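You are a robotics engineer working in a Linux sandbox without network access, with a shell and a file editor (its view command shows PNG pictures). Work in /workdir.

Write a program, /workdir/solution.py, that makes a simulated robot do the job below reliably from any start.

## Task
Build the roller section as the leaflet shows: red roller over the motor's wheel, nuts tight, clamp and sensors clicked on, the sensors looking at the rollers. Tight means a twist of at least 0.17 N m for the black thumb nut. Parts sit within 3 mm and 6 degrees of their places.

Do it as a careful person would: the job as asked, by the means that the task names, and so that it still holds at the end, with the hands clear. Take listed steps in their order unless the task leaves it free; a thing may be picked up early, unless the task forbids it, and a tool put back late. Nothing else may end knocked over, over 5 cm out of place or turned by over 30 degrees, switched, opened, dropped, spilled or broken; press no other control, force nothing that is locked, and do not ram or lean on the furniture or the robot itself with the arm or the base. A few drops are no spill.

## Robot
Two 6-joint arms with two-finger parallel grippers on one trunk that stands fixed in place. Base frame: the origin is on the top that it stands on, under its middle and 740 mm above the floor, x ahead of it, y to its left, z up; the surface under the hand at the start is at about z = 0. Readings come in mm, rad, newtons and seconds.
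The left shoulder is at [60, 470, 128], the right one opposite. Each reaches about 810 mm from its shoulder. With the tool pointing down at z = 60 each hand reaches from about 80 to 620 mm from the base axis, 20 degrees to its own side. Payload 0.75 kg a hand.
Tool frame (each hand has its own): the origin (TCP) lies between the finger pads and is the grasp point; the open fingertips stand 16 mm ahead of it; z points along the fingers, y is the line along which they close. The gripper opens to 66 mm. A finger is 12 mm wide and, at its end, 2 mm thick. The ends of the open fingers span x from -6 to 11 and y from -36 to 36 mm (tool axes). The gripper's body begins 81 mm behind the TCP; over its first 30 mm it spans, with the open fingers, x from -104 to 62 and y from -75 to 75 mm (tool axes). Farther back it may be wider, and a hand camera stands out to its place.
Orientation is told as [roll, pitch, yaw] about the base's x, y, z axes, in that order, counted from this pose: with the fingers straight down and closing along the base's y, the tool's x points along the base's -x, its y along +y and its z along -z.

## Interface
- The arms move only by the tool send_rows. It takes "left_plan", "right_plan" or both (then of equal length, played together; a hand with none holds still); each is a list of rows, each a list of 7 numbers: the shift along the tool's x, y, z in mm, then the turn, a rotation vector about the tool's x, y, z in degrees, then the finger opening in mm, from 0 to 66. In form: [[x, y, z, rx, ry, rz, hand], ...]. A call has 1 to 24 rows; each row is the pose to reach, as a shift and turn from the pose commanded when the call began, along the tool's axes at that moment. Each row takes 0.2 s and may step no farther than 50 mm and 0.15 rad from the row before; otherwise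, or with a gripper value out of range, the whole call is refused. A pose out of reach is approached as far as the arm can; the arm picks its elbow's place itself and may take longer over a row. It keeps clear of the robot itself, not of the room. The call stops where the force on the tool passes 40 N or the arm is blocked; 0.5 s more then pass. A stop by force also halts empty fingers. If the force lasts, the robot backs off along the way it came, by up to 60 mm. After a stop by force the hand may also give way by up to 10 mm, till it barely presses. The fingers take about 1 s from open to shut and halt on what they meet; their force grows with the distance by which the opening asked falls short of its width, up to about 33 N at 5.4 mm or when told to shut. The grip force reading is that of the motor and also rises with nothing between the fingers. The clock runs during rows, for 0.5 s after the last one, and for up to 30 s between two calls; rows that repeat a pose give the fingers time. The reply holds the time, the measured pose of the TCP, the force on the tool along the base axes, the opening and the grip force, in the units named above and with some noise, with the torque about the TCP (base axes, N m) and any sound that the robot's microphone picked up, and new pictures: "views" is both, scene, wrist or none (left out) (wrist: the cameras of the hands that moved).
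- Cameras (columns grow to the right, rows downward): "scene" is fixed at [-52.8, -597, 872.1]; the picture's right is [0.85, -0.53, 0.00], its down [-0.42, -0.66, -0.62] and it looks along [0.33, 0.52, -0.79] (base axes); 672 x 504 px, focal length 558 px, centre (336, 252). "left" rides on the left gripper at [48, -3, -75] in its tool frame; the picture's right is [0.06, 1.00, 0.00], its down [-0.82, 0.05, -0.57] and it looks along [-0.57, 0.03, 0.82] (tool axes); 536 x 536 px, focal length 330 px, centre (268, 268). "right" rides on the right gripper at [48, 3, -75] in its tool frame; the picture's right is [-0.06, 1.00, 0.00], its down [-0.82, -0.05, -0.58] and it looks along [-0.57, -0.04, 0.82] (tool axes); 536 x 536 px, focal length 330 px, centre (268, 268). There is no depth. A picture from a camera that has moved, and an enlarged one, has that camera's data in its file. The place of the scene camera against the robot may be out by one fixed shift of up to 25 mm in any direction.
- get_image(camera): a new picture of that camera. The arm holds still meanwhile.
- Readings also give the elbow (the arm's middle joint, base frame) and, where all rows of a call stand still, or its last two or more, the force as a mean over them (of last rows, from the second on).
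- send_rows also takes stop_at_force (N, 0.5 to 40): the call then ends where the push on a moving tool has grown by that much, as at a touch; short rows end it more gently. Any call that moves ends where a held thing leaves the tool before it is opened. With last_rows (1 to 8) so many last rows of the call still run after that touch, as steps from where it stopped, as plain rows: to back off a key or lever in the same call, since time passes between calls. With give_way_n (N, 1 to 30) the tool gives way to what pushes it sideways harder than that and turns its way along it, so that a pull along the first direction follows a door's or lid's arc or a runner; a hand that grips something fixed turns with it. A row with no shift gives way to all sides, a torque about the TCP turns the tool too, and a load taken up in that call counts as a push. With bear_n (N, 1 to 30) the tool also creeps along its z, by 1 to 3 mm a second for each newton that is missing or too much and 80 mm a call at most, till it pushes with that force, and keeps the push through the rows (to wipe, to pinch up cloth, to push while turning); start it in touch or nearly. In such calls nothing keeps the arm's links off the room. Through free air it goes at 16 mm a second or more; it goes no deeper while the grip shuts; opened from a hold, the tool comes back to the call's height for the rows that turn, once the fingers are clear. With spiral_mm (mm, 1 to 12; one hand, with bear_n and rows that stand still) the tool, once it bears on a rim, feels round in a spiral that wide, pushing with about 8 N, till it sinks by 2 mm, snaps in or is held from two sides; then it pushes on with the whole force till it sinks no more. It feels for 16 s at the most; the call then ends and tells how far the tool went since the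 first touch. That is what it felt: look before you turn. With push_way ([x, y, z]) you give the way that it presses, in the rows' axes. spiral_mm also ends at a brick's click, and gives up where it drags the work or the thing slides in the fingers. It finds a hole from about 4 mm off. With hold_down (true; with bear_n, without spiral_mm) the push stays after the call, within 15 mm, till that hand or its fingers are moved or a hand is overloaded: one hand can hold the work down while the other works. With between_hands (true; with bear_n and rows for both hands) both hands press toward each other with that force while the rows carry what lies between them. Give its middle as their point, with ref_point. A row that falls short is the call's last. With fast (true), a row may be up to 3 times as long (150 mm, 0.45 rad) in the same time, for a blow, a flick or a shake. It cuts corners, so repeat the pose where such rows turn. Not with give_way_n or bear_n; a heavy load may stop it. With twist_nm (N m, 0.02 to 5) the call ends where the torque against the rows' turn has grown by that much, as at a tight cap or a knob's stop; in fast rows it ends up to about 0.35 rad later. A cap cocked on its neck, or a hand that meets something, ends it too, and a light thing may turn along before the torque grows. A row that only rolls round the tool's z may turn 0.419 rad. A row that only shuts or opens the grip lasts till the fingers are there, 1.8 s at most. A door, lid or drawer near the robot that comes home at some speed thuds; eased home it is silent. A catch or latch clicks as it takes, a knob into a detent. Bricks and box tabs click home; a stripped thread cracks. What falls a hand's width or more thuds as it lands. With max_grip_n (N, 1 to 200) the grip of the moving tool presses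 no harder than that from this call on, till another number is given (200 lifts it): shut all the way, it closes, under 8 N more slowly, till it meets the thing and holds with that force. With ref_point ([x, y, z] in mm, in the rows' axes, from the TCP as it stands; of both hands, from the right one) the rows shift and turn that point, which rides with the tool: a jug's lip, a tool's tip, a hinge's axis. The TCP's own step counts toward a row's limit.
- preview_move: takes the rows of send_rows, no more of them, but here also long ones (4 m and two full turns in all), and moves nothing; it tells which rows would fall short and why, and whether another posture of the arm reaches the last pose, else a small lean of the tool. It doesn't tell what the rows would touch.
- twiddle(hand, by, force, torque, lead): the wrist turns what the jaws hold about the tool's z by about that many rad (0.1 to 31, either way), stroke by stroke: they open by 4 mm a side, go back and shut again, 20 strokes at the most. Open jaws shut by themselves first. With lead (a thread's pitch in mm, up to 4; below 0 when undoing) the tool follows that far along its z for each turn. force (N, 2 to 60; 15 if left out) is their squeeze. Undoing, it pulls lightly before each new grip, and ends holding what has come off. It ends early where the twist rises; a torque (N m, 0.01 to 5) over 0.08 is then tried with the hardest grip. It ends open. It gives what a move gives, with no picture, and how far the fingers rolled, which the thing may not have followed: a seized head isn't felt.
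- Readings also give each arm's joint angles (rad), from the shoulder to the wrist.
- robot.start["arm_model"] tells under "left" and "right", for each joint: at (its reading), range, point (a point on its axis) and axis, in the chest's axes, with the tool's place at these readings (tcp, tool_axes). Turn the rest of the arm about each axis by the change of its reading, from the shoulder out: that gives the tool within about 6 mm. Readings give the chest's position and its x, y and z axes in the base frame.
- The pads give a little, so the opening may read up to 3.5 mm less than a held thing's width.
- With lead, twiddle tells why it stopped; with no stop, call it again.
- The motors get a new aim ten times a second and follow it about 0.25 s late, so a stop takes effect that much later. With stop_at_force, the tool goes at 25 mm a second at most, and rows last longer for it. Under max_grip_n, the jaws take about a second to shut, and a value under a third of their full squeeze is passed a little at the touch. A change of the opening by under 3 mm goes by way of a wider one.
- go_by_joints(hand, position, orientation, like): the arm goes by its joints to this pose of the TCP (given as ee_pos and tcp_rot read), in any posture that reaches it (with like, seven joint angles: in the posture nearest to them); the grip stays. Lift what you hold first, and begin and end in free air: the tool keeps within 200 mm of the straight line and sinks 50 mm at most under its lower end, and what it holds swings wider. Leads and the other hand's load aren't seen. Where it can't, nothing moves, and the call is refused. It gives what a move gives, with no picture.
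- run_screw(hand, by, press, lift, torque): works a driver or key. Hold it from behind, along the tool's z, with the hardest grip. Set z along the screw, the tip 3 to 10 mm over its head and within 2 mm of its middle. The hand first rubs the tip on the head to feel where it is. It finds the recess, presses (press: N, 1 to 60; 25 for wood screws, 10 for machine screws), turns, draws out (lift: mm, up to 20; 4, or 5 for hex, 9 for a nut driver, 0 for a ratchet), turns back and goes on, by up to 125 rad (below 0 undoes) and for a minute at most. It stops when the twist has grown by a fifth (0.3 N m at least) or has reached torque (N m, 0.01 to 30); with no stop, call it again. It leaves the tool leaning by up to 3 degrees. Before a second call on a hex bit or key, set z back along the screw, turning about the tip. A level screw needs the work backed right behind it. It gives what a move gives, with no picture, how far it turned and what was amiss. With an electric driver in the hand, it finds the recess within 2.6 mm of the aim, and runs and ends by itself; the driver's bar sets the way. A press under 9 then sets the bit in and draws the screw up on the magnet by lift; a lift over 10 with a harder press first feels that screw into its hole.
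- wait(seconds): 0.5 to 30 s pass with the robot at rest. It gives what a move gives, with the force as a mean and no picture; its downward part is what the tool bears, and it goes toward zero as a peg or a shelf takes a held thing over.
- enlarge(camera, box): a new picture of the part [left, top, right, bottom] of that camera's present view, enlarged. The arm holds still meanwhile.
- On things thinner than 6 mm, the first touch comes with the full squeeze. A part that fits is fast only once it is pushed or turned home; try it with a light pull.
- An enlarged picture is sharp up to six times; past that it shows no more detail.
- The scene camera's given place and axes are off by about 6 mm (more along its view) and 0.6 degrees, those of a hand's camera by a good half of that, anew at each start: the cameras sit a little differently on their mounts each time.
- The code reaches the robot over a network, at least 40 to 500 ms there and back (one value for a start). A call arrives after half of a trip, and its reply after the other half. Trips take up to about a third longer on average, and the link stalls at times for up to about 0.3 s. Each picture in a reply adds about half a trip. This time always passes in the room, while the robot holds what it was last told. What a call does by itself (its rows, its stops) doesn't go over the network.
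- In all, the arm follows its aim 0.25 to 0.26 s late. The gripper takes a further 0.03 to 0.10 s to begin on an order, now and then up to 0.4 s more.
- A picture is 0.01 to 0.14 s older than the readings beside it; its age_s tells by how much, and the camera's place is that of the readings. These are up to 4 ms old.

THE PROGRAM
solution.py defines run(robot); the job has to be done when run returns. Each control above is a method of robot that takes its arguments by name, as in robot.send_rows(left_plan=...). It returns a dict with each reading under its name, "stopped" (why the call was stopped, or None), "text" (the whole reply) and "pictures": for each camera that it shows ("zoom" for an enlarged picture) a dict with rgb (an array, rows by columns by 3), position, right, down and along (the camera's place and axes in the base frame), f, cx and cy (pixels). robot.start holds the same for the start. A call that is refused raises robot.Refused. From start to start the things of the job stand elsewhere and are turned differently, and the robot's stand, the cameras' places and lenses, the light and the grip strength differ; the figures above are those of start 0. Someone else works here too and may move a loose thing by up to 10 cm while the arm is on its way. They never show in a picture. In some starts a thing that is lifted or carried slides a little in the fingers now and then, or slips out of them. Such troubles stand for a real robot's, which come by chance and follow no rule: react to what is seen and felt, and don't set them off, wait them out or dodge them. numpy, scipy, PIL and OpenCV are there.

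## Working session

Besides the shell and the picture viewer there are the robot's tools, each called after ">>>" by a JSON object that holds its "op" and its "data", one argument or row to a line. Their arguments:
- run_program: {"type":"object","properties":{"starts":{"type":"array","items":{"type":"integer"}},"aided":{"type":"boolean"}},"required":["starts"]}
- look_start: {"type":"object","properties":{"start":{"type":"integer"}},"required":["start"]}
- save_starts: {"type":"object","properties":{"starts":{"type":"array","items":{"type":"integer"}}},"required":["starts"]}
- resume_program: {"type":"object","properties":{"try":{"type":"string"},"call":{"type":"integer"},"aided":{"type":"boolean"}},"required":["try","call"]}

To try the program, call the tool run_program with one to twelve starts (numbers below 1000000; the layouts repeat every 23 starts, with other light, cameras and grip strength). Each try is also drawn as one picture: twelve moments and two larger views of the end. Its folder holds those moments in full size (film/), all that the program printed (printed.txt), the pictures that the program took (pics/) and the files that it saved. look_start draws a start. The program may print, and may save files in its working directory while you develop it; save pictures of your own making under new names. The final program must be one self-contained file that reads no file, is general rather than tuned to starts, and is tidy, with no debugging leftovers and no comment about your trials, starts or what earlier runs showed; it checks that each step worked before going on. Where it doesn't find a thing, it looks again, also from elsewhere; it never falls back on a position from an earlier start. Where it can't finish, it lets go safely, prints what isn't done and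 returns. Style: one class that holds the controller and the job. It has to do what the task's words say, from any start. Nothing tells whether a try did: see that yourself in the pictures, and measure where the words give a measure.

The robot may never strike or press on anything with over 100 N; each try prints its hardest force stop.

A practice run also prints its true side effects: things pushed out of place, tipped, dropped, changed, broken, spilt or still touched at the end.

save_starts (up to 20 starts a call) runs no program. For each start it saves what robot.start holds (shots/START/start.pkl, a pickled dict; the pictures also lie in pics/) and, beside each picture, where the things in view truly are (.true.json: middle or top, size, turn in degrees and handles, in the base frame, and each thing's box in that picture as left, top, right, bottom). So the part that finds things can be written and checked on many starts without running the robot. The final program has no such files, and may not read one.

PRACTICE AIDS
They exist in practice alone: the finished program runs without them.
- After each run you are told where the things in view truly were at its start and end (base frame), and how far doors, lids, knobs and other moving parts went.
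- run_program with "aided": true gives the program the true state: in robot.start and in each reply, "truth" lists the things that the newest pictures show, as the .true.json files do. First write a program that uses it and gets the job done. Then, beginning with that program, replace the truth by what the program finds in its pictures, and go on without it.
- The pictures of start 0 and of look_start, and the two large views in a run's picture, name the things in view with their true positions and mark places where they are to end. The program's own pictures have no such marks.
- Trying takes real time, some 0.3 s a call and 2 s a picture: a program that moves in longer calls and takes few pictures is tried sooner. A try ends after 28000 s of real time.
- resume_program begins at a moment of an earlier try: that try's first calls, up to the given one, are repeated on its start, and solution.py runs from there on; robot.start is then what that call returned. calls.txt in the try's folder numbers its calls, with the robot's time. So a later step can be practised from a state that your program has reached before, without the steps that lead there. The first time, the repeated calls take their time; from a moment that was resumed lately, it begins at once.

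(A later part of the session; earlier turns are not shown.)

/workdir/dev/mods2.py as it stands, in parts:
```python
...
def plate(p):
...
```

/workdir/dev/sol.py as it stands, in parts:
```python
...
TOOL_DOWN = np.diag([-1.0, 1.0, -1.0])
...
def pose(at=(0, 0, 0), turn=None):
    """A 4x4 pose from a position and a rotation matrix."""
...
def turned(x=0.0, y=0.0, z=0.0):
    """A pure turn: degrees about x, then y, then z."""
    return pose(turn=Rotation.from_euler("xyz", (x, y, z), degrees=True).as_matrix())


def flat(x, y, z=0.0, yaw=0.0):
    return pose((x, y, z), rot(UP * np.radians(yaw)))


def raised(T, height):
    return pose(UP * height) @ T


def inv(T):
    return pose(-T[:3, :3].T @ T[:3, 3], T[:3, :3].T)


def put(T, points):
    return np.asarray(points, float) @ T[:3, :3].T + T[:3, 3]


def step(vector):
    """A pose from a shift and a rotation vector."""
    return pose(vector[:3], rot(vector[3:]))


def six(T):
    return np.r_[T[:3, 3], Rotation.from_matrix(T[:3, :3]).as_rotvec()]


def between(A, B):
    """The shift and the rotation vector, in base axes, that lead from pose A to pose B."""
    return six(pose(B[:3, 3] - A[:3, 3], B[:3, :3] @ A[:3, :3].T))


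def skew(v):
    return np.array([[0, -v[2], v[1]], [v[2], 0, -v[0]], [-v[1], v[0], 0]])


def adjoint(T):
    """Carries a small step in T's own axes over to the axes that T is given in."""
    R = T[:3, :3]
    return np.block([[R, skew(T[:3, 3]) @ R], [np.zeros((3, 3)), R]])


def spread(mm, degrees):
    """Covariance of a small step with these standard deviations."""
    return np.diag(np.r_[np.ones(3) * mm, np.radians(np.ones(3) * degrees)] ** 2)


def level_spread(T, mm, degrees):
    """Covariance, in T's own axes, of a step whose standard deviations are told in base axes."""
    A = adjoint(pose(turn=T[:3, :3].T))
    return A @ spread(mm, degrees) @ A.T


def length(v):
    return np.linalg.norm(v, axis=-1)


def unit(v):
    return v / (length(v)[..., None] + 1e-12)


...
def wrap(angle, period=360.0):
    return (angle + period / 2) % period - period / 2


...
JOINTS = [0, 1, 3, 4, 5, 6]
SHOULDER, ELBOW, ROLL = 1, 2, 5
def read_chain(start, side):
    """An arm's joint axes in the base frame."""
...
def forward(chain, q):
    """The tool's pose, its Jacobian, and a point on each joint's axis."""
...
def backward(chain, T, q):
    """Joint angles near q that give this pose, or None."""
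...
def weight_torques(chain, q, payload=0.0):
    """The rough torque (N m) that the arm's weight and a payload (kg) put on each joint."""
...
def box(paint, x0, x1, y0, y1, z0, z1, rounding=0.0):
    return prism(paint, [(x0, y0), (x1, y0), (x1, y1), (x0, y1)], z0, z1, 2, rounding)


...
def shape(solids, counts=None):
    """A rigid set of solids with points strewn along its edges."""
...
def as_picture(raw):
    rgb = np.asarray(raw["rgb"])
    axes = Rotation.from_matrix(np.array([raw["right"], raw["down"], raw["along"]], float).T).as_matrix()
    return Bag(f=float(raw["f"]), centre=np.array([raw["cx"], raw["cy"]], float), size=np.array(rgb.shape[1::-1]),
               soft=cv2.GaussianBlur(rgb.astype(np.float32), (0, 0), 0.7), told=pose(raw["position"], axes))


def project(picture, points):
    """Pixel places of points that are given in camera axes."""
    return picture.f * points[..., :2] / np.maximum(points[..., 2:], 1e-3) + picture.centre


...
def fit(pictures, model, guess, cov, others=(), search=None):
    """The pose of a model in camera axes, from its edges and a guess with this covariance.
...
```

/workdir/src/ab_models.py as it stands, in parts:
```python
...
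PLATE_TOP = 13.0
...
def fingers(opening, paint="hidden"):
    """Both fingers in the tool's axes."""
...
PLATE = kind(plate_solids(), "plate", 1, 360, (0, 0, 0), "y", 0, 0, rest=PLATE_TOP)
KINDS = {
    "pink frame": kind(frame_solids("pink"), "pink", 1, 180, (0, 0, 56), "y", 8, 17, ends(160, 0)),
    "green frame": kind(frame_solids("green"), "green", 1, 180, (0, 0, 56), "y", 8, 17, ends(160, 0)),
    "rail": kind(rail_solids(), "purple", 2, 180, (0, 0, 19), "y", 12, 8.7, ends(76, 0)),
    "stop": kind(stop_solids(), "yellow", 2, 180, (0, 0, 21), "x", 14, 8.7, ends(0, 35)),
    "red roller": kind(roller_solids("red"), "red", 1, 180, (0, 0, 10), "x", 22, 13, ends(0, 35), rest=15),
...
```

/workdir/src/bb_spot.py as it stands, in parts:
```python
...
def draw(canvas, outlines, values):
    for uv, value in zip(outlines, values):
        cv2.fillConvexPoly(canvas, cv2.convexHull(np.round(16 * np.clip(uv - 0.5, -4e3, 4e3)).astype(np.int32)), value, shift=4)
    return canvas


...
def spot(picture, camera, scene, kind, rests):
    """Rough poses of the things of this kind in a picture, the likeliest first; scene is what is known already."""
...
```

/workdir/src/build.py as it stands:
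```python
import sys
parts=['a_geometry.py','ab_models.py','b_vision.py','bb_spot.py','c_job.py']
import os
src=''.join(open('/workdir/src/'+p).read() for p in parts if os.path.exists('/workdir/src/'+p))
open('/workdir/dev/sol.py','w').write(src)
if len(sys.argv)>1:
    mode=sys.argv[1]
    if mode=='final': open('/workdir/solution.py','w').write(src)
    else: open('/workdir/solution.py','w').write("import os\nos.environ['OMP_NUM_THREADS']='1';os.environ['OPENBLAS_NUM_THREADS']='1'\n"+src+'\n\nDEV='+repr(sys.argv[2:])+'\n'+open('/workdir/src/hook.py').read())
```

```bash
cd /workdir/src; cat > c_job.py <<'E'
# ------------------------------------------------------------------------------------------ job
STIFFNESS = np.array([43.0, 265.0, 227.0, 10.0, 37.0, 10.4])  # N m/rad of each joint's servo
SAG = np.array([0.0, 2.3, 2.4, 10.0, 3.0, 0.0]) * 1e-3  # rad per N m of weight
FRICTION = np.array([2.2, 13.0, 8.0, 3.5, 4.2, 3.2]) * 1e-3  # rad that an aim must lead for the joint to move
SCATTER = np.array([1.1, 1.2, 2.2, 1.8, 2.0, 1.8]) * 1e-3  # rad by which a small move misses
SLACK = spread(0.6, 0.15)  # what the arm's model leaves unexplained
SLIP = spread((4, 0.7, 4), (2, 8, 2))  # how a part may slide in the fingers
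WIDE = 66.0


class RollerSection:
    """The controller and the job. A step that fails raises RuntimeError."""

    def __init__(self, robot):
        self.robot = robot
        self.cov, self.nodes = np.zeros((0, 0)), []
        self.arms = [self.new_arm(side) for side in ("left", "right")]
        self.plate = self.new_node(np.eye(4), SLACK, kind=PLATE)
        self.rig = PLATE.model
        self.parts = []
        self.read(robot.start)

    # ------------------------------------------------------------ what is believed
    def new_node(self, T, cov, parent=None, **more):
        """A pose in the filter, told in its parent's axes."""
        node = Bag(T=T, parent=parent, span=slice(len(self.cov), len(self.cov) + len(cov)), **more)
        self.cov = block_diag(self.cov, cov)
        self.nodes.append(node)
        return node

    def new_arm(self, side):
        start = self.robot.start
        arm = Bag(side=side, chain=read_chain(start, side), q=None, aim=None, opening=WIDE, held=None, parked=False,
                  drag=np.zeros((6, 2)), drag_cov=np.array([np.diag([f, f / 2]) ** 2 / 4 for f in FRICTION]))
        arm.mount = inv(self.tool_reading(start, side)) @ as_picture(start["pictures"][side]).told
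        errors = np.r_[np.radians([0.7, 0.7, 0.7, 2, 2, 2.5]), [0.004] * 6, np.radians([0.05, 0.2, 0.5, 0.5])]
        arm.wrist = self.new_node(None, np.diag(errors ** 2), arm=arm, errors=np.zeros(len(errors)))
        arm.tool = self.new_node(np.eye(4), SLACK, arm.wrist)
        arm.camera = self.new_node(arm.mount, spread((2.6, 2.6, 5), 0.22), arm.tool)
        return arm

    def bend(self, arm, q):
        """How the true joint angles depend on the arm's error terms."""
        return np.c_[np.eye(6), np.diag(q - arm.chain.at), np.diag(weight_torques(arm.chain, q))[:, 1:5]]

    def slopes(self, node):
        """A node's pose in the base frame, and its Jacobian by the filter's state."""
        G = np.zeros((6, len(self.cov)))
        if node is None:
            return np.eye(4), G
        if node.T is None:
            bend = self.bend(node.arm, node.arm.q)
            T, J, _ = forward(node.arm.chain, node.arm.q + bend @ node.errors)
            G[:, node.span] = adjoint(pose(turn=T[:3, :3].T)) @ J @ bend
            return T, G
        T, G = self.slopes(node.parent)
        G = adjoint(inv(node.T)) @ G
        G[:, node.span] += np.eye(6)
        return T @ node.T, G

    def where(self, node):
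        return self.slopes(node)[0]

    def relative(self, node, viewer):
        """A node's pose in another's axes, with its Jacobian."""
        (A, GA), (B, GB) = self.slopes(viewer), self.slopes(node)
        T = inv(A) @ B
        return T, GB - adjoint(inv(T)) @ GA

    def loosen(self, node, cov):
        self.cov[node.span, node.span] += cov

    def restart(self, node, parent, T, cov):
        """Forgets what was believed about a node."""
        node.parent, node.T = parent, T
        self.cov[node.span] = self.cov[:, node.span] = 0
        self.loosen(node, cov)

    def attach(self, node, parent):
        """From now on the node moves with this parent."""
        A = np.eye(len(self.cov))
        node.T, A[node.span] = self.relative(node, parent)
        node.parent, self.cov = parent, A @ self.cov @ A.T

    def scene(self, arm, but=None):
        """The fingers and the known things near the camera, in its axes."""
        view = inv(self.where(arm.camera))
        scene = [(fingers(round(arm.width * 2) / 2), inv(arm.camera.T))]
        for node in [self.plate] + [part for part in self.parts if not part.mounted]:
            if node is not but:
                T = self.where(node)
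                scene.append((self.model_of(node), view @ T))
                if node.kind.rest > PLATE_TOP and node.parent is None and T[2, 3] > 13:
                    scene.append((TRAY, view @ flat(T[0, 3], T[1, 3], 0, np.degrees(np.arctan2(-T[0, 1], T[1, 1])))))
        if but is not None and getattr(but, "kind", PLATE).rest > PLATE_TOP and but.parent is None:
            T = self.where(but)
            scene.append((TRAY, view @ flat(T[0, 3], T[1, 3], 0, np.degrees(np.arctan2(-T[0, 1], T[1, 1])))))
        return scene

    def model_of(self, node):
        return self.rig if node is self.plate else node.kind.model

    def measure(self, arm, pictures, node, more=0.0, search=None):
        """Fits a node's model to pictures, where the filter expects it; more widens that expectation."""
        T, H = self.relative(node, arm.camera)
        if node is arm.tool:
            model, others = fingers(round(arm.width, 1), "black"), self.scene(arm)[1:]
        else:
            model, others = self.model_of(node), self.scene(arm, node)
        S = H @ self.cov @ H.T + more + spread(0.02, 0.005)
        found = fit(pictures, model, T, S, others, search)
        found.node, found.more, found.H, found.S, found.move = node, more, H, S, six(inv(T) @ found.T)
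        return found

    def accept(self, found):
        """Takes a measurement into the filter."""
        self.loosen(found.node, found.more)
        gain = self.cov @ found.H.T @ np.linalg.inv(found.S)
        change = gain @ found.move
        self.cov -= gain @ (found.S - found.cov) @ gain.T
        self.cov = (self.cov + self.cov.T) / 2
        for node in self.nodes:
            if node.T is None:
                node.errors = node.errors + change[node.span]
            else:
                node.T = node.T @ step(change[node.span])

    def observe(self, arm, pictures, node, least=0.55, search=None):
        """Measures a node and, where the pictures bear it out, takes that in."""
        found = self.measure(arm, pictures, node, search=search)
        if found.support > least:
            self.accept(found)
        return found.support > least

    # ------------------------------------------------------------ readings and pictures
    @staticmethod
    def tool_reading(reply, side):
        return pose(reply[side + "_ee_pos"], Rotation.from_euler("xyz", reply[side + "_tcp_rot"]).as_matrix() @ TOOL_DOWN)

    def read(self, reply):
        """Takes in a reply's readings; the joint angles are sharpened by the tool's pose."""
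        self.reply = reply
        for arm in self.arms:
            q = np.array(reply[arm.side + "_joint angles"], float)[JOINTS]
            T, J, _ = forward(arm.chain, q)
            weights = np.r_[[1 / 0.07] * 3, [1 / 0.0006] * 3]
            rows = np.vstack([J * weights[:, None], np.eye(6) / 0.0005])
            miss = np.r_[between(T, self.tool_reading(reply, arm.side)) * weights, np.zeros(6)]
            self.arrive(arm, q + np.linalg.lstsq(rows, miss, rcond=None)[0])
            arm.width = float(reply[arm.side + "_width"])
        return reply

    def arrive(self, arm, q):
        """The farther an arm has gone, the less its local errors are known."""
        if arm.q is not None:
            gone = length((q - arm.q) * (1.5, 1.5, 0.7, 1, 0.7, 0.4))
            keep, span = np.exp(-gone / 0.8), arm.tool.span
            arm.tool.T = step(six(arm.tool.T) * keep)
            self.cov[span] *= keep
            self.cov[:, span] *= keep
            self.loosen(arm.tool, (1 - keep ** 2) * SLACK)
            arm.drag_cov += np.array([np.diag([f, f / 2]) ** 2 for f in FRICTION]) * (0.001 + 0.06 * min(gone, 1))
        arm.q = q

    def look(self, arm, close_on=None):
        """The hand camera's picture and, for points in the base frame, an enlarged one of them."""
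        pictures = [as_picture(self.robot.get_image(camera=arm.side)["pictures"][arm.side])]
        q = backward(arm.chain, pictures[0].told @ inv(arm.mount), arm.q)
        self.arrive(arm, arm.q if q is None else q)
        if close_on is not None:
            size = pictures[0].size
            uv = np.clip(project(pictures[0], put(inv(self.where(arm.camera)), close_on)), 0, size)
            half = np.clip(np.ptp(uv, axis=0).max() / 2 + 15, 70, 170)
            centre = np.clip((uv.min(0) + uv.max(0)) / 2, half, size - half)
            edges = [int(v) for v in np.r_[centre - half, centre + half]]
            pictures.append(as_picture(self.robot.enlarge(camera=arm.side, box=edges)["pictures"]["zoom"]))
        return pictures

    # ------------------------------------------------------------ moving
    def joints_for(self, arm, T, near=None):
        """The joint readings at which the tool truly has this pose, or None."""
        chain, goal, q = arm.chain, T @ inv(arm.tool.T), near
        if near is None:
            q = np.array([0.0, 0.2, 1.3, 0.0, 1.6, 0.0])
            heading = lambda P: np.arctan2(*(P[:2, 3] - chain.point[0, :2])[::-1])
            q[0] = (heading(goal) - heading(forward(chain, q)[0])) * chain.axis[0, 2]
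            now, J, _ = forward(chain, q)
            q[ROLL] = between(now, goal)[3:] @ J[3:, ROLL]
        true = backward(chain, goal, q)
        if true is None:
            return None
        if near is None:
            true[ROLL] = wrap(true[ROLL], 2 * np.pi)
        q = true - arm.wrist.errors[:6]
        return true - self.bend(arm, q) @ arm.wrist.errors

    def reaches(self, arm, T, elbow=0.6):
        """The joint readings for a pose that is well within reach, or None. The upper arm mustn't lean far back."""
        q = self.joints_for(arm, T)
        if q is not None and q[ELBOW] > elbow and q[SHOULDER] > -0.75:
            if (q > arm.chain.limits[:, 0] + 0.1).all() and (q < arm.chain.limits[:, 1] - 0.1).all():
                return q
        return None

    def aim_for(self, arm, q, way=0.0):
        """The joint aims that hold the arm at q, or that bring it there against friction going this way."""
        return q - SAG * weight_torques(arm.chain, q) - arm.drag[:, 0] + way * (FRICTION + arm.drag[:, 1])

    def send(self, arm, aims, **options):
        """Plays joint aims as rows."""
        poses = [arm.aim]
        for aim in aims:
            last = poses[-1]
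            change = six(inv(last) @ forward(arm.chain, aim)[0])
            n = int(max(length(change[:3]) / 48, length(change[3:]) / 0.14)) + 1
            poses += [last @ step(change * k / n) for k in range(1, n + 1)]
        for k in range(1, len(poses), 20):
            rows = [six(inv(arm.aim) @ T) * np.r_[1, 1, 1, [180 / np.pi] * 3] for T in poses[k:k + 20]]
            plan = [[float(v) for v in row] + [arm.opening] for row in rows]
            self.read(self.robot.send_rows(**{arm.side + "_plan": plan}, **options))
            arm.aim, arm.parked = poses[k:k + 20][-1], False
            if self.reply["stopped"]:
                arm.aim = self.tool_reading(self.reply, arm.side)
                raise RuntimeError(f"the {arm.side} arm was stopped: {self.reply['stopped']}")

    def jump(self, arm, q):
        """Goes to these joint readings by the robot's own path, which also makes the commanded pose known."""
        T = forward(arm.chain, self.aim_for(arm, q))[0]
        angles = Rotation.from_matrix(T[:3, :3] @ TOOL_DOWN).as_euler("xyz")
        self.read(self.robot.go_by_joints(hand=arm.side, position=T[:3, 3].tolist(), orientation=angles.tolist(),
                                          like=np.insert(q, 2, 0.0).tolist()))
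        arm.aim = self.tool_reading(self.reply, arm.side) if self.reply["stopped"] else T

    def drive(self, arm, path, free=True):
        """Leads the joints along a path and leaves them in the middle of their friction. In free air it learns it."""
        aims, way, last, begin = [], np.zeros(6), arm.q, arm.q
        for q in path:
            moves = np.abs(q - last) > 3e-4
            way, last = np.where(moves, np.sign(q - last), way), np.where(moves, q, last)
            aims.append(self.aim_for(arm, q, way))
        self.send(arm, aims + [aims[-1]] * 2 + [self.aim_for(arm, path[-1])])
        for j in np.flatnonzero(way * free):
            slope, cov = np.array([1.0, -way[j]]), arm.drag_cov[j]
            noise = SCATTER[j] * (1 if abs(path[-1][j] - begin[j]) < 0.03 else 2)
            gain = cov @ slope / (slope @ cov @ slope + noise ** 2)
            arm.drag[j] += gain * np.clip(arm.q[j] - path[-1][j], -FRICTION[j] - noise, FRICTION[j] + noise)
            arm.drag[j, 1] = np.clip(arm.drag[j, 1], -0.6 * FRICTION[j], FRICTION[j])
            cov -= np.outer(gain, slope @ cov)

    def line(self, arm, q, A, B, pace):
        """Joint readings along the straight line from pose A, at q, to pose B, easing in and out."""
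        end = self.joints_for(arm, B)
        if end is None:
            raise RuntimeError(f"the {arm.side} arm can't reach there")
        turn = max(np.abs(end - q).max(), length(between(A, B)[3:]))
        n = int(1.3 * max(length(B[:3, 3] - A[:3, 3]) / pace, turn / 0.13)) + 2
        path, first, last = [], *(forward(arm.chain, at)[0] for at in (q, end))
        for t in np.arange(1, n) / n:
            t = t - 0.8 * np.sin(2 * np.pi * t) / (2 * np.pi) * (n > 3) * 0.4 - 0.0
            near = q + t * (end - q)
            T = pose(first[:3, 3] + t * (last[:3, 3] - first[:3, 3]), forward(arm.chain, near)[0][:3, :3])
            found = backward(arm.chain, T, near)
            path.append(near if found is None else found)
        return path + [end]

    def move(self, arm, *goals, pace=35.0, free=True):
        """Takes the tool through these poses along straight lines."""
        path, A = [arm.q], self.where(arm.tool)
        for B in goals:
            path += self.line(arm, path[-1], A, B, pace)
            A = B
        self.drive(arm, path[1:], free)

    def servo(self, arm, goal, points=((0, 0, 0),), tolerance=0.4):
        """Brings these points of the tool to where they are at the goal, above all sideways; moves few joints."""
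        for _ in range(10):
            now, J, _ = forward(arm.chain, arm.q)
            miss = between(self.where(arm.tool), goal)
            arms = np.asarray(points, float) @ goal[:3, :3].T
            rows = [np.c_[np.eye(3), -skew(r)] * np.array([[1], [1], [0.35]]) / np.sqrt(len(arms)) for r in arms]
            W = np.vstack(rows + [np.c_[np.zeros((3, 3)), np.diag([25, 25, 15])]])
            if length(W @ miss) < tolerance:
                return True
            options = []
            for chosen in itertools.product((False, True), repeat=6):
                j = np.flatnonzero(chosen)
                if len(j):
                    A, change = W @ J[:, j], np.zeros(6)
                    change[j] = np.linalg.lstsq(A, W @ miss, rcond=None)[0]
                    options.append((length(A @ change[j] - W @ miss) ** 2 + 0.5 * ((A * SCATTER[j]) ** 2).sum(), change))
            self.drive(arm, [arm.q + min(options, key=lambda option: option[0])[1]])
        return False

    def dip(self, arm, depth):
        """Lowers the tool by the shoulder alone, so that the other joints stay where they are."""
        change = -depth / forward(arm.chain, arm.q)[1][2, SHOULDER] * np.eye(6)[SHOULDER]
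        self.drive(arm, [arm.q + change * t for t in (0.5, 1.0)], free=False)

    def press(self, arm, force):
        """Pushes straight down with this force (N), then eases off."""
        torques = -force * forward(arm.chain, arm.q)[1][2] * 1e-3
        way = np.clip(torques / STIFFNESS / FRICTION, -1, 1) * (np.arange(6) < 3)
        aims = [self.aim_for(arm, arm.q, way) + t * torques / STIFFNESS for t in (0.2, 0.4, 0.6, 0.8, 1, 1, 1)]
        self.send(arm, aims)
        self.send(arm, [self.aim_for(arm, arm.q)] * 2)

    def set_fingers(self, arm, opening):
        arm.opening = float(opening)
        self.read(self.robot.send_rows(**{arm.side + "_plan": [[0, 0, 0, 0, 0, 0, arm.opening]]}))

    def relief(self):
        """The height of the known things on a 5 mm grid, widened by a margin."""
        things = [self.plate] + [part for part in self.parts if part.parent is None]
        solids = [put(T, s.corners) for node in things for T in [self.where(node)] for s in self.model_of(node).solids]
        solids.sort(key=lambda corners: corners[:, 2].max())
        heights = draw(np.zeros((300, 180), np.float32), [c[:, :2] / 5 + (10, 150) for c in solids],
                       [float(c[:, 2].max()) for c in solids])
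        return cv2.dilate(heights, cv2.getStructuringElement(cv2.MORPH_ELLIPSE, (9, 9)))

    def headroom(self, arm, A, B):
        """The height at which the tool, with what it holds, clears everything between two poses."""
        points = np.array([(x, s * (max(arm.width, arm.opening) / 2 + y), z)
                           for s in (-1, 0, 1) for x, y, z in ((3, 2, 16), (-12, 14, -15), (15, 14, -15))])
        if arm.held:
            points = np.vstack([points, put(arm.held.T, arm.held.kind.model.rows[::20, :3])])
        relief, need = self.relief(), 0.0
        q = self.joints_for(arm, A)
        poses = [A, B] + [forward(arm.chain, at)[0] for at in self.line(arm, arm.q if q is None else q, A, B, 20)]
        for T in poses:
            P = put(T, points)
            column, row = np.clip(P[:, :2] / 5 + (10, 150), 0, (179, 299)).astype(int).T
            floor = np.maximum(relief[row, column], 25 if arm.held else 60)
            need = max(need, (floor - P[:, 2]).max() + T[2, 3] + 16)
        return need

    def travel(self, arm, goal):
        """Goes up as far as needed, across, and down to the goal."""
        for other in self.arms:
            if other is not arm:
                self.park(other)
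        now = self.where(arm.tool)
        height = self.headroom(arm, now, goal)
        self.move(arm, *[raised(T, height - T[2, 3]) for T in (now, goal) if T[2, 3] < height - 3], goal)

    def park(self, arm):
        if not arm.parked:
            now, side = self.where(arm.tool), np.sign(arm.chain.point[0, 1])
            goal = pose((290, 400 * side, 190), turned(z=-20 * side)[:3, :3] @ TOOL_DOWN)
            height = self.headroom(arm, now, goal)
            self.move(arm, *[raised(now, height - now[2, 3])] * int(now[2, 3] < height - 3), goal)
            arm.parked = True

    def view(self, arm, at, distance, yaw=0.0, pitches=(10, 0, -10, -20), lean=0.0):
        """Takes the camera to where it has this point in the clear part of its picture; False if it can't."""
        ray = arm.camera.T[:3, :3] @ unit(np.array([0, -0.33, 1.0]))
        for pitch in pitches:
            R = (turned(z=yaw) @ turned(lean, pitch))[:3, :3] @ TOOL_DOWN
            T = pose(at - R @ (arm.camera.T[:3, 3] + distance * ray), R)
            if self.reaches(arm, T) is not None and self.clear_of_leaflet(T):
                arm.opening = WIDE
                self.travel(arm, T)
                return True
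        return False

    @staticmethod
    def clear_of_leaflet(T):
        """The leaflet leans back behind the middle of the table."""
        body = put(T, [(x, y, z) for x in (-104, 62) for y in (-75, 75) for z in (-81, -140)] + [(0, 0, 16)])
        return not ((body[:, 0] > 520 + 0.3 * body[:, 2]) & (np.abs(body[:, 1]) < 240)).any()

    # ------------------------------------------------------------ finding things
    def see_fingers(self, arm, pictures):
        """The fingers' edges tell where the camera sits on the hand."""
        return self.observe(arm, pictures, arm.tool, 0.7)

    def find_plate(self):
        arm = self.arms[0]
        for at in ((300, 30, 0), (300, 130, 0), (300, -40, 0), (200, 30, 0), (400, 100, 0)):
            if not self.view(arm, np.array(at, float), 330, -10):
                continue
            pictures = self.look(arm)
            camera, fingers_only = self.where(arm.camera), self.scene(arm, self.plate)
            for _, T in spot(pictures[0], camera, fingers_only, PLATE, [(flat(0, 0, PLATE_TOP), 360)])[:3]:
                self.restart(self.plate, None, T, spread((60, 60, 0.1), (0.02, 0.02, 10)))
                if self.observe(arm, pictures, self.plate, 0.75, spread(8, 3)):
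                    return
        raise RuntimeError("the plate wasn't found")

    def calibrate(self, arm):
        """Looks at the plate from several sides, which shows the arm's errors."""
        side, good = np.sign(arm.chain.point[0, 1]), 0
        for along, distance, yaw, pitch, lean in ((40, 300, 10, 0, 0), (90, 210, 25, -5, -15), (110, 190, 0, 15, 10),
                                                  (60, 200, 90, 0, 0), (80, 230, 120, -20, 0), (90, 190, -60, 0, 0),
                                                  (130, 170, -90, 0, 15), (20, 170, 10, 0, -15)):
            at = put(self.where(self.plate), (-side * along, 0, 0))
            if not self.view(arm, at, distance, -side * yaw, (pitch, pitch - 10, pitch + 10), side * lean):
                continue
            pictures = self.look(arm)
            if not good:
                self.see_fingers(arm, pictures)
            good += self.observe(arm, pictures, self.plate, 0.7)
        self.see_fingers(arm, pictures)
        if good < 4:
            raise RuntimeError(f"the {arm.side} camera doesn't make out the plate")

    def notice(self, arm, picture, names):
        """Adds the parts of these kinds that a picture shows and that aren't known yet."""
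        camera = self.where(arm.camera)
        for name in names:
            kind = KINDS[name]
            missing = lambda: kind.count - sum(part.name == name for part in self.parts)
            if not missing():
                continue
            rests = [(flat(0, 0, kind.rest), kind.period)]
            for _, T in spot(picture, camera, self.scene(arm), kind, rests)[:missing() + 2]:
                if missing() and all(length(self.where(part)[:3, 3] - T[:3, 3]) > 15 for part in self.parts):
                    self.confirm(arm, picture, name, T)

    def confirm(self, arm, picture, name, T):
        """Checks a rough find by its edges and adds it to the parts."""
        part = self.new_node(T, self.resting_spread(KINDS[name], T), name=name, kind=KINDS[name], mounted=False)
        found = self.measure(arm, [picture], part)
        if found.support > 0.6 and found.count > 8:
            part.T = self.where(arm.camera) @ found.T
            self.parts.append(part)
        else:
            self.nodes.pop()
            self.cov = self.cov[:-6, :-6]

    @staticmethod
    def resting_spread(kind, T):
        return level_spread(T, (4, 4, 2 if kind.rest else 0.3), (0.2, 0.2, 5))

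    def survey(self, arm):
        side = np.sign(arm.chain.point[0, 1])
        for x, y in ((470, 220), (560, 400), (360, 330), (220, 330)):
            if self.view(arm, np.array([x, side * y, 0.0]), 300):
                self.notice(arm, self.look(arm)[0], KINDS)

    def build(self):
        for arm in self.arms:
            self.see_fingers(arm, [as_picture(self.robot.start["pictures"][arm.side])])
            self.jump(arm, self.joints_for(arm, raised(self.where(arm.tool), 5)))
        self.find_plate()
        for arm in self.arms:
            self.calibrate(arm)
            self.survey(arm)


TRAY = shape([box("tray", -25, 25, -42, 42, 0, 3.9)])


def run(robot):
    RollerSection(robot).build()
E
cat > hook.py <<'E'
import pickle, time, traceback, sys, copy
from PIL import Image
np.set_printoptions(suppress=True, linewidth=200, precision=2)
LOG = dict(drive=[], meas=[], pics=[], calls=[])
_f = open('dev.txt', 'w')
def say(*a):
    print(*a, file=_f, flush=True)
def s6(v): return '[' + ' '.join('%.2f' % x for x in v[:3]) + ' | ' + ' '.join('%.2f' % x for x in np.degrees(v[3:])) + ']'
class Spy:
    def __init__(s, robot): s._r = robot; s.start = robot.start; s.Refused = robot.Refused; s.n = 0; s.t = 0; s.raw = []
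    def __getattr__(s, name):
        f = getattr(s._r, name)
        def g(**k):
            s.n += 1
            r = f(**k)
            s.t = r.get('t', s.t)
            for p in r.get('pictures', {}).values(): s.raw.append({a: b for a, b in p.items() if a != 'rgb'}); s.raw[-1]['n'] = s.n
            LOG['calls'].append((s.n, name, k, {a: b for a, b in r.items() if a not in ('pictures', 'truth')}))
            t = r.get('text', '')
            extra = [l for l in t.split('\n') if l and not l.startswith(('t:', 'left_', 'right_', 'chest', 'picture', 'Picture'))]
            if name not in ('get_image', 'enlarge') and (r.get('stopped') or extra): say('   #%d %s:' % (s.n, name), r.get('stopped'), ' / '.join(extra)[:400])
            return r
        return g
class Dev(RollerSection):
    def look(s, arm, close_on=None):
        p = super().look(arm, close_on)
        for k, x in enumerate(p): x.n = s.robot.n - len(p) + 1 + k
        return p
    def measure(s, arm, pictures, node, *a, **k):
        f = super().measure(arm, pictures, node, *a, **k)
        name = 'fingers' if node is arm.tool else 'plate' if node is s.plate else node.name
        ns = [getattr(p, 'n', 0) for p in pictures]
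        rec = dict(n=ns, side=arm.side, name=name, T=f.T, guess=f.T @ inv(step(f.move)), S=f.S, cov=f.cov, support=f.support, count=f.count, q=arm.q.copy(), width=arm.width,
                   camera=s.where(arm.camera), mount=arm.camera.T.copy(), held=arm.held.name if arm.held else None, taken=False, wide=np.any(f.more),
                   things=[(p.name, s.where(p), p.mounted, p is node) for p in s.parts], plate=s.where(s.plate))
        f.rec = rec; LOG['meas'].append(rec)
        say('   pic', ns, arm.side[0], name, 'sup %.2f n %d' % (f.support, f.count), 'move', s6(f.move), 'sd', s6(np.sqrt(np.diag(f.cov))), 'wide' if np.any(f.more) else '')
        return f
    def accept(s, f):
        f.rec['taken'] = True
        super().accept(f)
    def drive(s, arm, path, free=True):
        q0, drag = arm.q.copy(), arm.drag.copy()
        try: super().drive(arm, path, free)
        finally: LOG['drive'].append(dict(n=s.robot.n, side=arm.side, q0=q0, path=np.array(path), q=arm.q.copy(), drag=drag, free=free, held=arm.held.name if arm.held else None))
    def servo(s, arm, goal, *a, **k):
        n, m0 = s.robot.n, between(s.where(arm.tool), goal)
        ok = super().servo(arm, goal, *a, **k)
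        say('   #%d servo' % s.robot.n, ok, s.robot.n - n, 'calls from', s6(m0), 'to', s6(between(s.where(arm.tool), goal)))
        return ok
def _wrap(name):
    f = getattr(RollerSection, name)
    def g(s, *a, **k):
        words = [getattr(x, 'side', None) or getattr(x, 'name', None) or (x if isinstance(x, (str, int, float)) else '') for x in a]
        say('#%d t=%.0f cpu=%.0f %s' % (s.robot.n, s.robot.t, time.process_time(), name), *words)
        try: return f(s, *a, **k)
        except RuntimeError as e:
            say('  !! %s: %s' % (name, e)); raise
    setattr(Dev, name, g)
for _n in ('find_plate', 'calibrate', 'survey', 'pick', 'insert', 'set_down', 'release', 'press', 'tighten', 'inspect', 'search', 'mount', 'hand_over', 'recover', 'dip'):
    if hasattr(RollerSection, _n): _wrap(_n)
exec(open('/workdir/src/experiments.py').read())
def run(robot):
    spy = Spy(robot)
    job = Dev(spy)
    try:
        globals()[DEV[0]](job) if DEV else job.build()
    except Exception:
        say(traceback.format_exc()); print(traceback.format_exc()[-300:])
    finally:
        for a in job.arms: say(a.side, 'errors', np.degrees(a.wrist.errors[:6]), a.wrist.errors[6:12] * 100, np.degrees(a.wrist.errors[12:]), 'mount', s6(six(inv(a.mount) @ a.camera.T)), 'drag', (a.drag.T * 1000).round(1).tolist())
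        say('plate', s6(six(job.plate.T)))
        for p in job.parts: say(p.name, s6(six(job.where(p))), 'mounted ' + s6(six(p.T)) if p.mounted else '')
        say('calls', spy.n, 't', spy.t, 'cpu', time.process_time())
        LOG['raw'] = spy.raw; LOG['chains'] = {a.side: vars(a.chain) for a in job.arms}; LOG['mounts'] = {a.side: a.mount for a in job.arms}
        pickle.dump(LOG, open('log.pkl', 'wb'))
E
echo "" > experiments.py; python build.py dev; cd ../dev; python - <<'E'
from tools import *
for s in range(23):
    S=start(s); print(s,np.round(S['pictures']['scene']['position']),S['chest position'],end=' ; ')
class R: start=start(0)
j=RollerSection(R())
t=time.time()
for a in j.arms:
    print(j.see_fingers(a,[as_picture(R.start['pictures'][a.side])]))
    print(j.joints_for(a,pose((300,0,60),TOOL_DOWN)), j.reaches(a,pose((130,400*np.sign(a.chain.point[0,1]),40),TOOL_DOWN)), j.joints_for(a,pose((130,400*np.sign(a.chain.point[0,1]),40),TOOL_DOWN)))
    print(j.headroom(a,j.where(a.tool),pose((300,0,60),TOOL_DOWN)), weight_torques(a.chain,j.joints_for(a,pose((300,130,130),TOOL_DOWN))) if a.side=='left' else '')
print(time.time()-t)
E
```

```text
0 [ -53. -597.  872.] [0.0, 0.2, 127.9] ; 1 [ -81. -828. 1117.] [-0.0, -0.0, 127.9] ; 2 [ -86. -140. 1097.] [0.0, 0.0, 128.1] ; 3 [-274. -588.  734.] [0.1, 0.2, 128.0] ; 4 [ -925. -2320.  1130.] [-0.2, 0.2, 128.1] ; 5 [-343. -505.  791.] [-0.1, -0.0, 127.9] ; 6 [-313. -602.  659.] [-0.0, -0.0, 127.8] ; 7 [ -730. -1537.  1414.] [-0.2, 0.0, 127.9] ; 8 [ -38. -654.  827.] [-0.2, 0.1, 128.1] ; 9 [ -60. -870. 1095.] [-0.1, -0.2, 128.1] ; 10 [  34.  -48. 1148.] [0.2, 0.0, 128.0] ; 11 [ -256. -1070.  1360.] [0.1, -0.1, 127.8] ; 12 [-125. -195. 1450.] [0.0, -0.0, 127.9] ; 13 [-156.  320. 1455.] [0.1, 0.0, 127.9] ; 14 [-538. -742.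  994.] [0.0, -0.0, 127.9] ; 15 [ -337. -1168.  1208.] [0.0, -0.1, 128.0] ; 16 [  19. -563.  943.] [0.1, 0.0, 127.9] ; 17 [ -254. -1115.  1370.] [-0.1, -0.1, 128.0] ; 18 [  68.   78. 1115.] [0.2, -0.0, 128.0] ; 19 [-108. -926. 1020.] [-0.1, 0.0, 128.1] ; 20 [ -942. -1464.  1293.] [-0.1, 0.0, 128.1] ; 21 [ -29.   -1. 1115.] [0.0, -0.0, 128.1] ; 22 [  23. -291. 1094.] [-0.1, 0.1, 127.8] ; True
[1.1  0.68 1.11 0.   1.36 1.1 ] None [ 0.79 -0.75  2.84  0.    1.06  0.79]
92.4500836551558 [ 0.   6.3  3.7 -0.  -0.   0. ]
True
[1.1  0.68 1.11 0.   1.35 1.1 ] None [ 0.78 -0.76  2.84  0.    1.06  0.78]
92.42013735146156 
0.22183847427368164
```

```bash
cd /workdir; ls; ls src dev runs; wc -l src/*.py; cat src/a_geometry.py
```

```text
dev
pics
runs
shots
solution.py
src
start0
dev:
__pycache__
bundle.py
dump.py
ex.py
fit_007_start0.pkl
fit_007_start3.pkl
fit_007_start8.pkl
kin.py
mods.py
mods2.py
mont.py
plateT.pkl
sol.py
t1.py
t10.py
t11.py
t12.py
t13.py
t2.py
t3.py
t4.py
t5.py
t6.py
t7.py
t8.py
t9.py
tools.py
util.py
vis.py

runs:
002_start1
004_start0
005_start0
006_start0
007_start0
007_start3
007_start8
008_start0
008_start3

src:
a_geometry.py
ab_models.py
b_vision.py
bb_spot.py
build.py
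c_job.py
experiments.py
hook.py
  254 src/a_geometry.py
  115 src/ab_models.py
  203 src/b_vision.py
   87 src/bb_spot.py
    9 src/build.py
  454 src/c_job.py
    1 src/experiments.py
   76 src/hook.py
 1199 total
"""Builds the roller section with two arms, guided by the hand cameras.

Every part is a small set of convex solids. Parts are found by colour and located by fitting their
edges. One Kalman filter ties the parts, the plate, the camera mounts and the arms' joint errors
together, and the arms are servoed through their joint friction to the poses that it gives.
Lengths are in mm.
"""
import functools
import itertools
from types import SimpleNamespace as Bag

import cv2
import numpy as np
from scipy.linalg import block_diag
from scipy.spatial import ConvexHull
from scipy.spatial.transform import Rotation

cv2.setNumThreads(1)

UP = np.array([0.0, 0.0, 1.0])
TOOL_DOWN = np.diag([-1.0, 1.0, -1.0])


# ---------------------------------------------------------------------------------------- poses
def pose(at=(0, 0, 0), turn=None):
    """A 4x4 pose from a position and a rotation matrix."""
    T = np.eye(4)
    T[:3, 3] = at
    if turn is not None:
        T[:3, :3] = turn
    return T


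def rot(vector):
    return cv2.Rodrigues(np.array(vector, float))[0]


def turned(x=0.0, y=0.0, z=0.0):
    """A pure turn: degrees about x, then y, then z."""
    return pose(turn=Rotation.from_euler("xyz", (x, y, z), degrees=True).as_matrix())


def flat(x, y, z=0.0, yaw=0.0):
    return pose((x, y, z), rot(UP * np.radians(yaw)))


def raised(T, height):
    return pose(UP * height) @ T


def inv(T):
    return pose(-T[:3, :3].T @ T[:3, 3], T[:3, :3].T)


def put(T, points):
    return np.asarray(points, float) @ T[:3, :3].T + T[:3, 3]


def step(vector):
    """A pose from a shift and a rotation vector."""
    return pose(vector[:3], rot(vector[3:]))


def six(T):
    return np.r_[T[:3, 3], Rotation.from_matrix(T[:3, :3]).as_rotvec()]


def between(A, B):
    """The shift and the rotation vector, in base axes, that lead from pose A to pose B."""
    return six(pose(B[:3, 3] - A[:3, 3], B[:3, :3] @ A[:3, :3].T))


def skew(v):
    return np.array([[0, -v[2], v[1]], [v[2], 0, -v[0]], [-v[1], v[0], 0]])


def adjoint(T):
    """Carries a small step in T's own axes over to the axes that T is given in."""
    R = T[:3, :3]
    return np.block([[R, skew(T[:3, 3]) @ R], [np.zeros((3, 3)), R]])


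def spread(mm, degrees):
    """Covariance of a small step with these standard deviations."""
    return np.diag(np.r_[np.ones(3) * mm, np.radians(np.ones(3) * degrees)] ** 2)


def level_spread(T, mm, degrees):
    """Covariance, in T's own axes, of a step whose standard deviations are told in base axes."""
    A = adjoint(pose(turn=T[:3, :3].T))
    return A @ spread(mm, degrees) @ A.T


def length(v):
    return np.linalg.norm(v, axis=-1)


def unit(v):
    return v / (length(v)[..., None] + 1e-12)


def yaw_of(T):
    return np.degrees(np.arctan2(T[1, 0], T[0, 0]))


def wrap(angle, period=360.0):
    return (angle + period / 2) % period - period / 2


# ----------------------------------------------------------------------------------------- arms
JOINTS = [0, 1, 3, 4, 5, 6]
SHOULDER, ELBOW, ROLL = 1, 2, 5


def read_chain(start, side):
    """An arm's joint axes in the base frame."""
    model = start["arm_model"][side]
    square = lambda axes: Rotation.from_matrix(np.array(axes, float).T).as_matrix()
    chest = pose(start["chest position"], square(start["chest axes"]))
    at, point, axis, limits = (np.array(model[key], float)[JOINTS] for key in ("at", "point", "axis", "range"))
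    return Bag(at=at, point=put(chest, point), axis=unit(axis @ chest[:3, :3].T), limits=limits,
               tool=chest @ pose(model["tcp"], square(model["tool_axes"])))


def forward(chain, q):
    """The tool's pose, its Jacobian, and a point on each joint's axis."""
    R, shift, axes, points = np.eye(3), np.zeros(3), np.empty((6, 3)), np.empty((6, 3))
    for j in range(6):
        axes[j], points[j] = R @ chain.axis[j], R @ chain.point[j] + shift
        R = R @ rot(chain.axis[j] * (q[j] - chain.at[j]))
        shift = points[j] - R @ chain.point[j]
    T = pose(shift, R) @ chain.tool
    return T, np.vstack([np.cross(axes, T[:3, 3] - points).T, axes.T]), points


def backward(chain, T, q):
    """Joint angles near q that give this pose, or None."""
    for _ in range(40):
        now, J, _ = forward(chain, q)
        miss = between(now, T)
        if length(miss[:3]) < 1e-3 and length(miss[3:]) < 1e-5:
            return q
        change = np.linalg.lstsq(J, miss, rcond=None)[0]
        q = q + change * min(1.0, 0.4 / np.abs(change).max())
        if q[ELBOW] < 0.2:
            return None
    return None


def weight_torques(chain, q, payload=0.0):
    """The rough torque (N m) that the arm's weight and a payload (kg) put on each joint."""
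    T, J, p = forward(chain, q)
    masses = ((0.8, (p[1] + p[2]) / 2, 2), (0.8, (p[2] + p[4]) / 2, 3), (0.9, (p[4] + T[:3, 3]) / 2, 5),
              (payload, T[:3, 3], 5))
    torques = np.zeros(6)
    for mass, at, borne_by in masses:
        torques[:borne_by] += (np.cross(at - p, -9.81e-3 * mass * UP) * J[3:].T).sum(1)[:borne_by]
    return torques


# --------------------------------------------------------------------------------------- solids
COLOURS = dict(mat=(35, 105, 140), plate=(215, 210, 210), pink=(215, 70, 100), green=(150, 195, 90),
               navy=(40, 45, 100), grey=(80, 80, 84), steel=(175, 175, 180), gear=(135, 135, 142),
               black=(36, 36, 38), red=(180, 45, 52), purple=(135, 120, 180), yellow=(215, 180, 55),
               blue=(60, 100, 180), white=(245, 245, 245), cap=(125, 108, 115), tray=(72, 72, 76),
               hole=(60, 60, 60), hidden=(38, 38, 38))
PAINT = {name: k for k, name in enumerate(COLOURS)}
OPPONENT = np.array([[0.33, 0.33, 0.33], [0.7, -0.7, 0.0], [0.4, 0.4, -0.8]])
TINT = np.log(np.array(list(COLOURS.values()), float) + 12) @ OPPONENT.T


def hull(paint, corners, edges=(), rounding=0.0):
    """A convex solid; its edges are pairs of corner numbers."""
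    corners = np.array(corners, float)
    planes = np.unique(np.round(ConvexHull(corners).equations, 6), axis=0)
    return Bag(paint=PAINT[paint], corners=corners, planes=planes, edges=list(edges), rounding=rounding, radius=None)


def prism(paint, outline, low, high, axis=2, rounding=0.0):
    """A convex outline drawn out from low to high along an axis."""
    n = len(outline)
    corners = [np.insert(np.array(p, float), axis, h) for h in (low, high) for p in outline]
    edges = [(a + k, a + (k + 1) % n) for a in (0, n) for k in range(n)] + [(k, k + n) for k in range(n)]
    return hull(paint, corners, edges, rounding)


def box(paint, x0, x1, y0, y1, z0, z1, rounding=0.0):
    return prism(paint, [(x0, y0), (x1, y0), (x1, y1), (x0, y1)], z0, z1, 2, rounding)


def rod(paint, a, b, radius, rounding=0.0):
    a, b = np.array(a, float), np.array(b, float)
    axis = unit(b - a)
    u = unit(np.cross(axis, (0.3, 0.5, 0.8)))
    v = np.cross(axis, u)
    angles = np.arange(12)[:, None] * np.pi / 6
    ring = 1.02 * radius * (np.cos(angles) * u + np.sin(angles) * v)
    return Bag(paint=PAINT[paint], corners=np.vstack([a + ring, b + ring]), a=a, b=b, axis=axis, u=u, v=v,
               radius=radius, rounding=rounding)


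def moved(solid, T):
    """A copy of a solid at another pose."""
    copy = Bag(**vars(solid))
    copy.corners = put(T, solid.corners)
    if solid.radius is None:
        copy.planes = solid.planes @ inv(T)
    else:
        copy.a, copy.b = put(T, [solid.a, solid.b])
        copy.axis, copy.u, copy.v = np.array([solid.axis, solid.u, solid.v]) @ T[:3, :3].T
    return copy


def edge_runs(s):
    """For each edge of a solid: its length, and a function from a fraction of it to point, way and two normals."""
    if s.radius is None:
        for i, j in s.edges:
            a, b = s.corners[i], s.corners[j]
            off = np.abs(s.planes @ np.r_[a, 1]) + np.abs(s.planes @ np.r_[b, 1])
            first, second = s.planes[np.argsort(off)[:2], :3]
            way, span = unit(b - a), length(b - a) - 1.0 - s.rounding
            yield span, lambda t: ((a + b) / 2 + (t - 0.5) * span * way, way, first, second)
    else:
        out = lambda t: np.cos(2 * np.pi * t) * s.u + np.sin(2 * np.pi * t) * s.v
        for end, normal in ((s.a, -s.axis), (s.b, s.axis)):
            yield 2 * np.pi * s.radius, lambda t: (end + s.radius * out(t), out(t + 0.25), out(t), normal)


def shape(solids, counts=None):
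    """A rigid set of solids with points strewn along its edges."""
    rows, numbers = [np.zeros((0, 15))], []
    for k, s in enumerate(solids):
        for span, run in edge_runs(s):
            n = max(0, int(span / 0.5)) if counts is None else counts[len(numbers)]
            numbers.append(n)
            serial = np.arange(n)[:, None]
            columns = run((serial + 0.5) / max(n, 1)) + (k, serial - n // 2, s.rounding)
            rows.append(np.hstack([column + np.zeros((n, 1)) for column in columns]))
    return Bag(solids=solids, rows=np.vstack(rows), counts=numbers, corners=np.vstack([s.corners for s in solids]))


def clearance(solids, points):
    """About how far the nearest of the points is from the solids."""
    least = np.inf
    for s in solids:
        if s.radius is None:
            off = (points @ s.planes[:, :3].T + s.planes[:, 3]).max(1)
        else:
            h = (points - s.a) @ s.axis
            off = np.max([length(points - s.a - h[:, None] * s.axis) - s.radius, -h, h - length(s.b - s.a)], 0)
        least = min(least, off.min())
    return least
```

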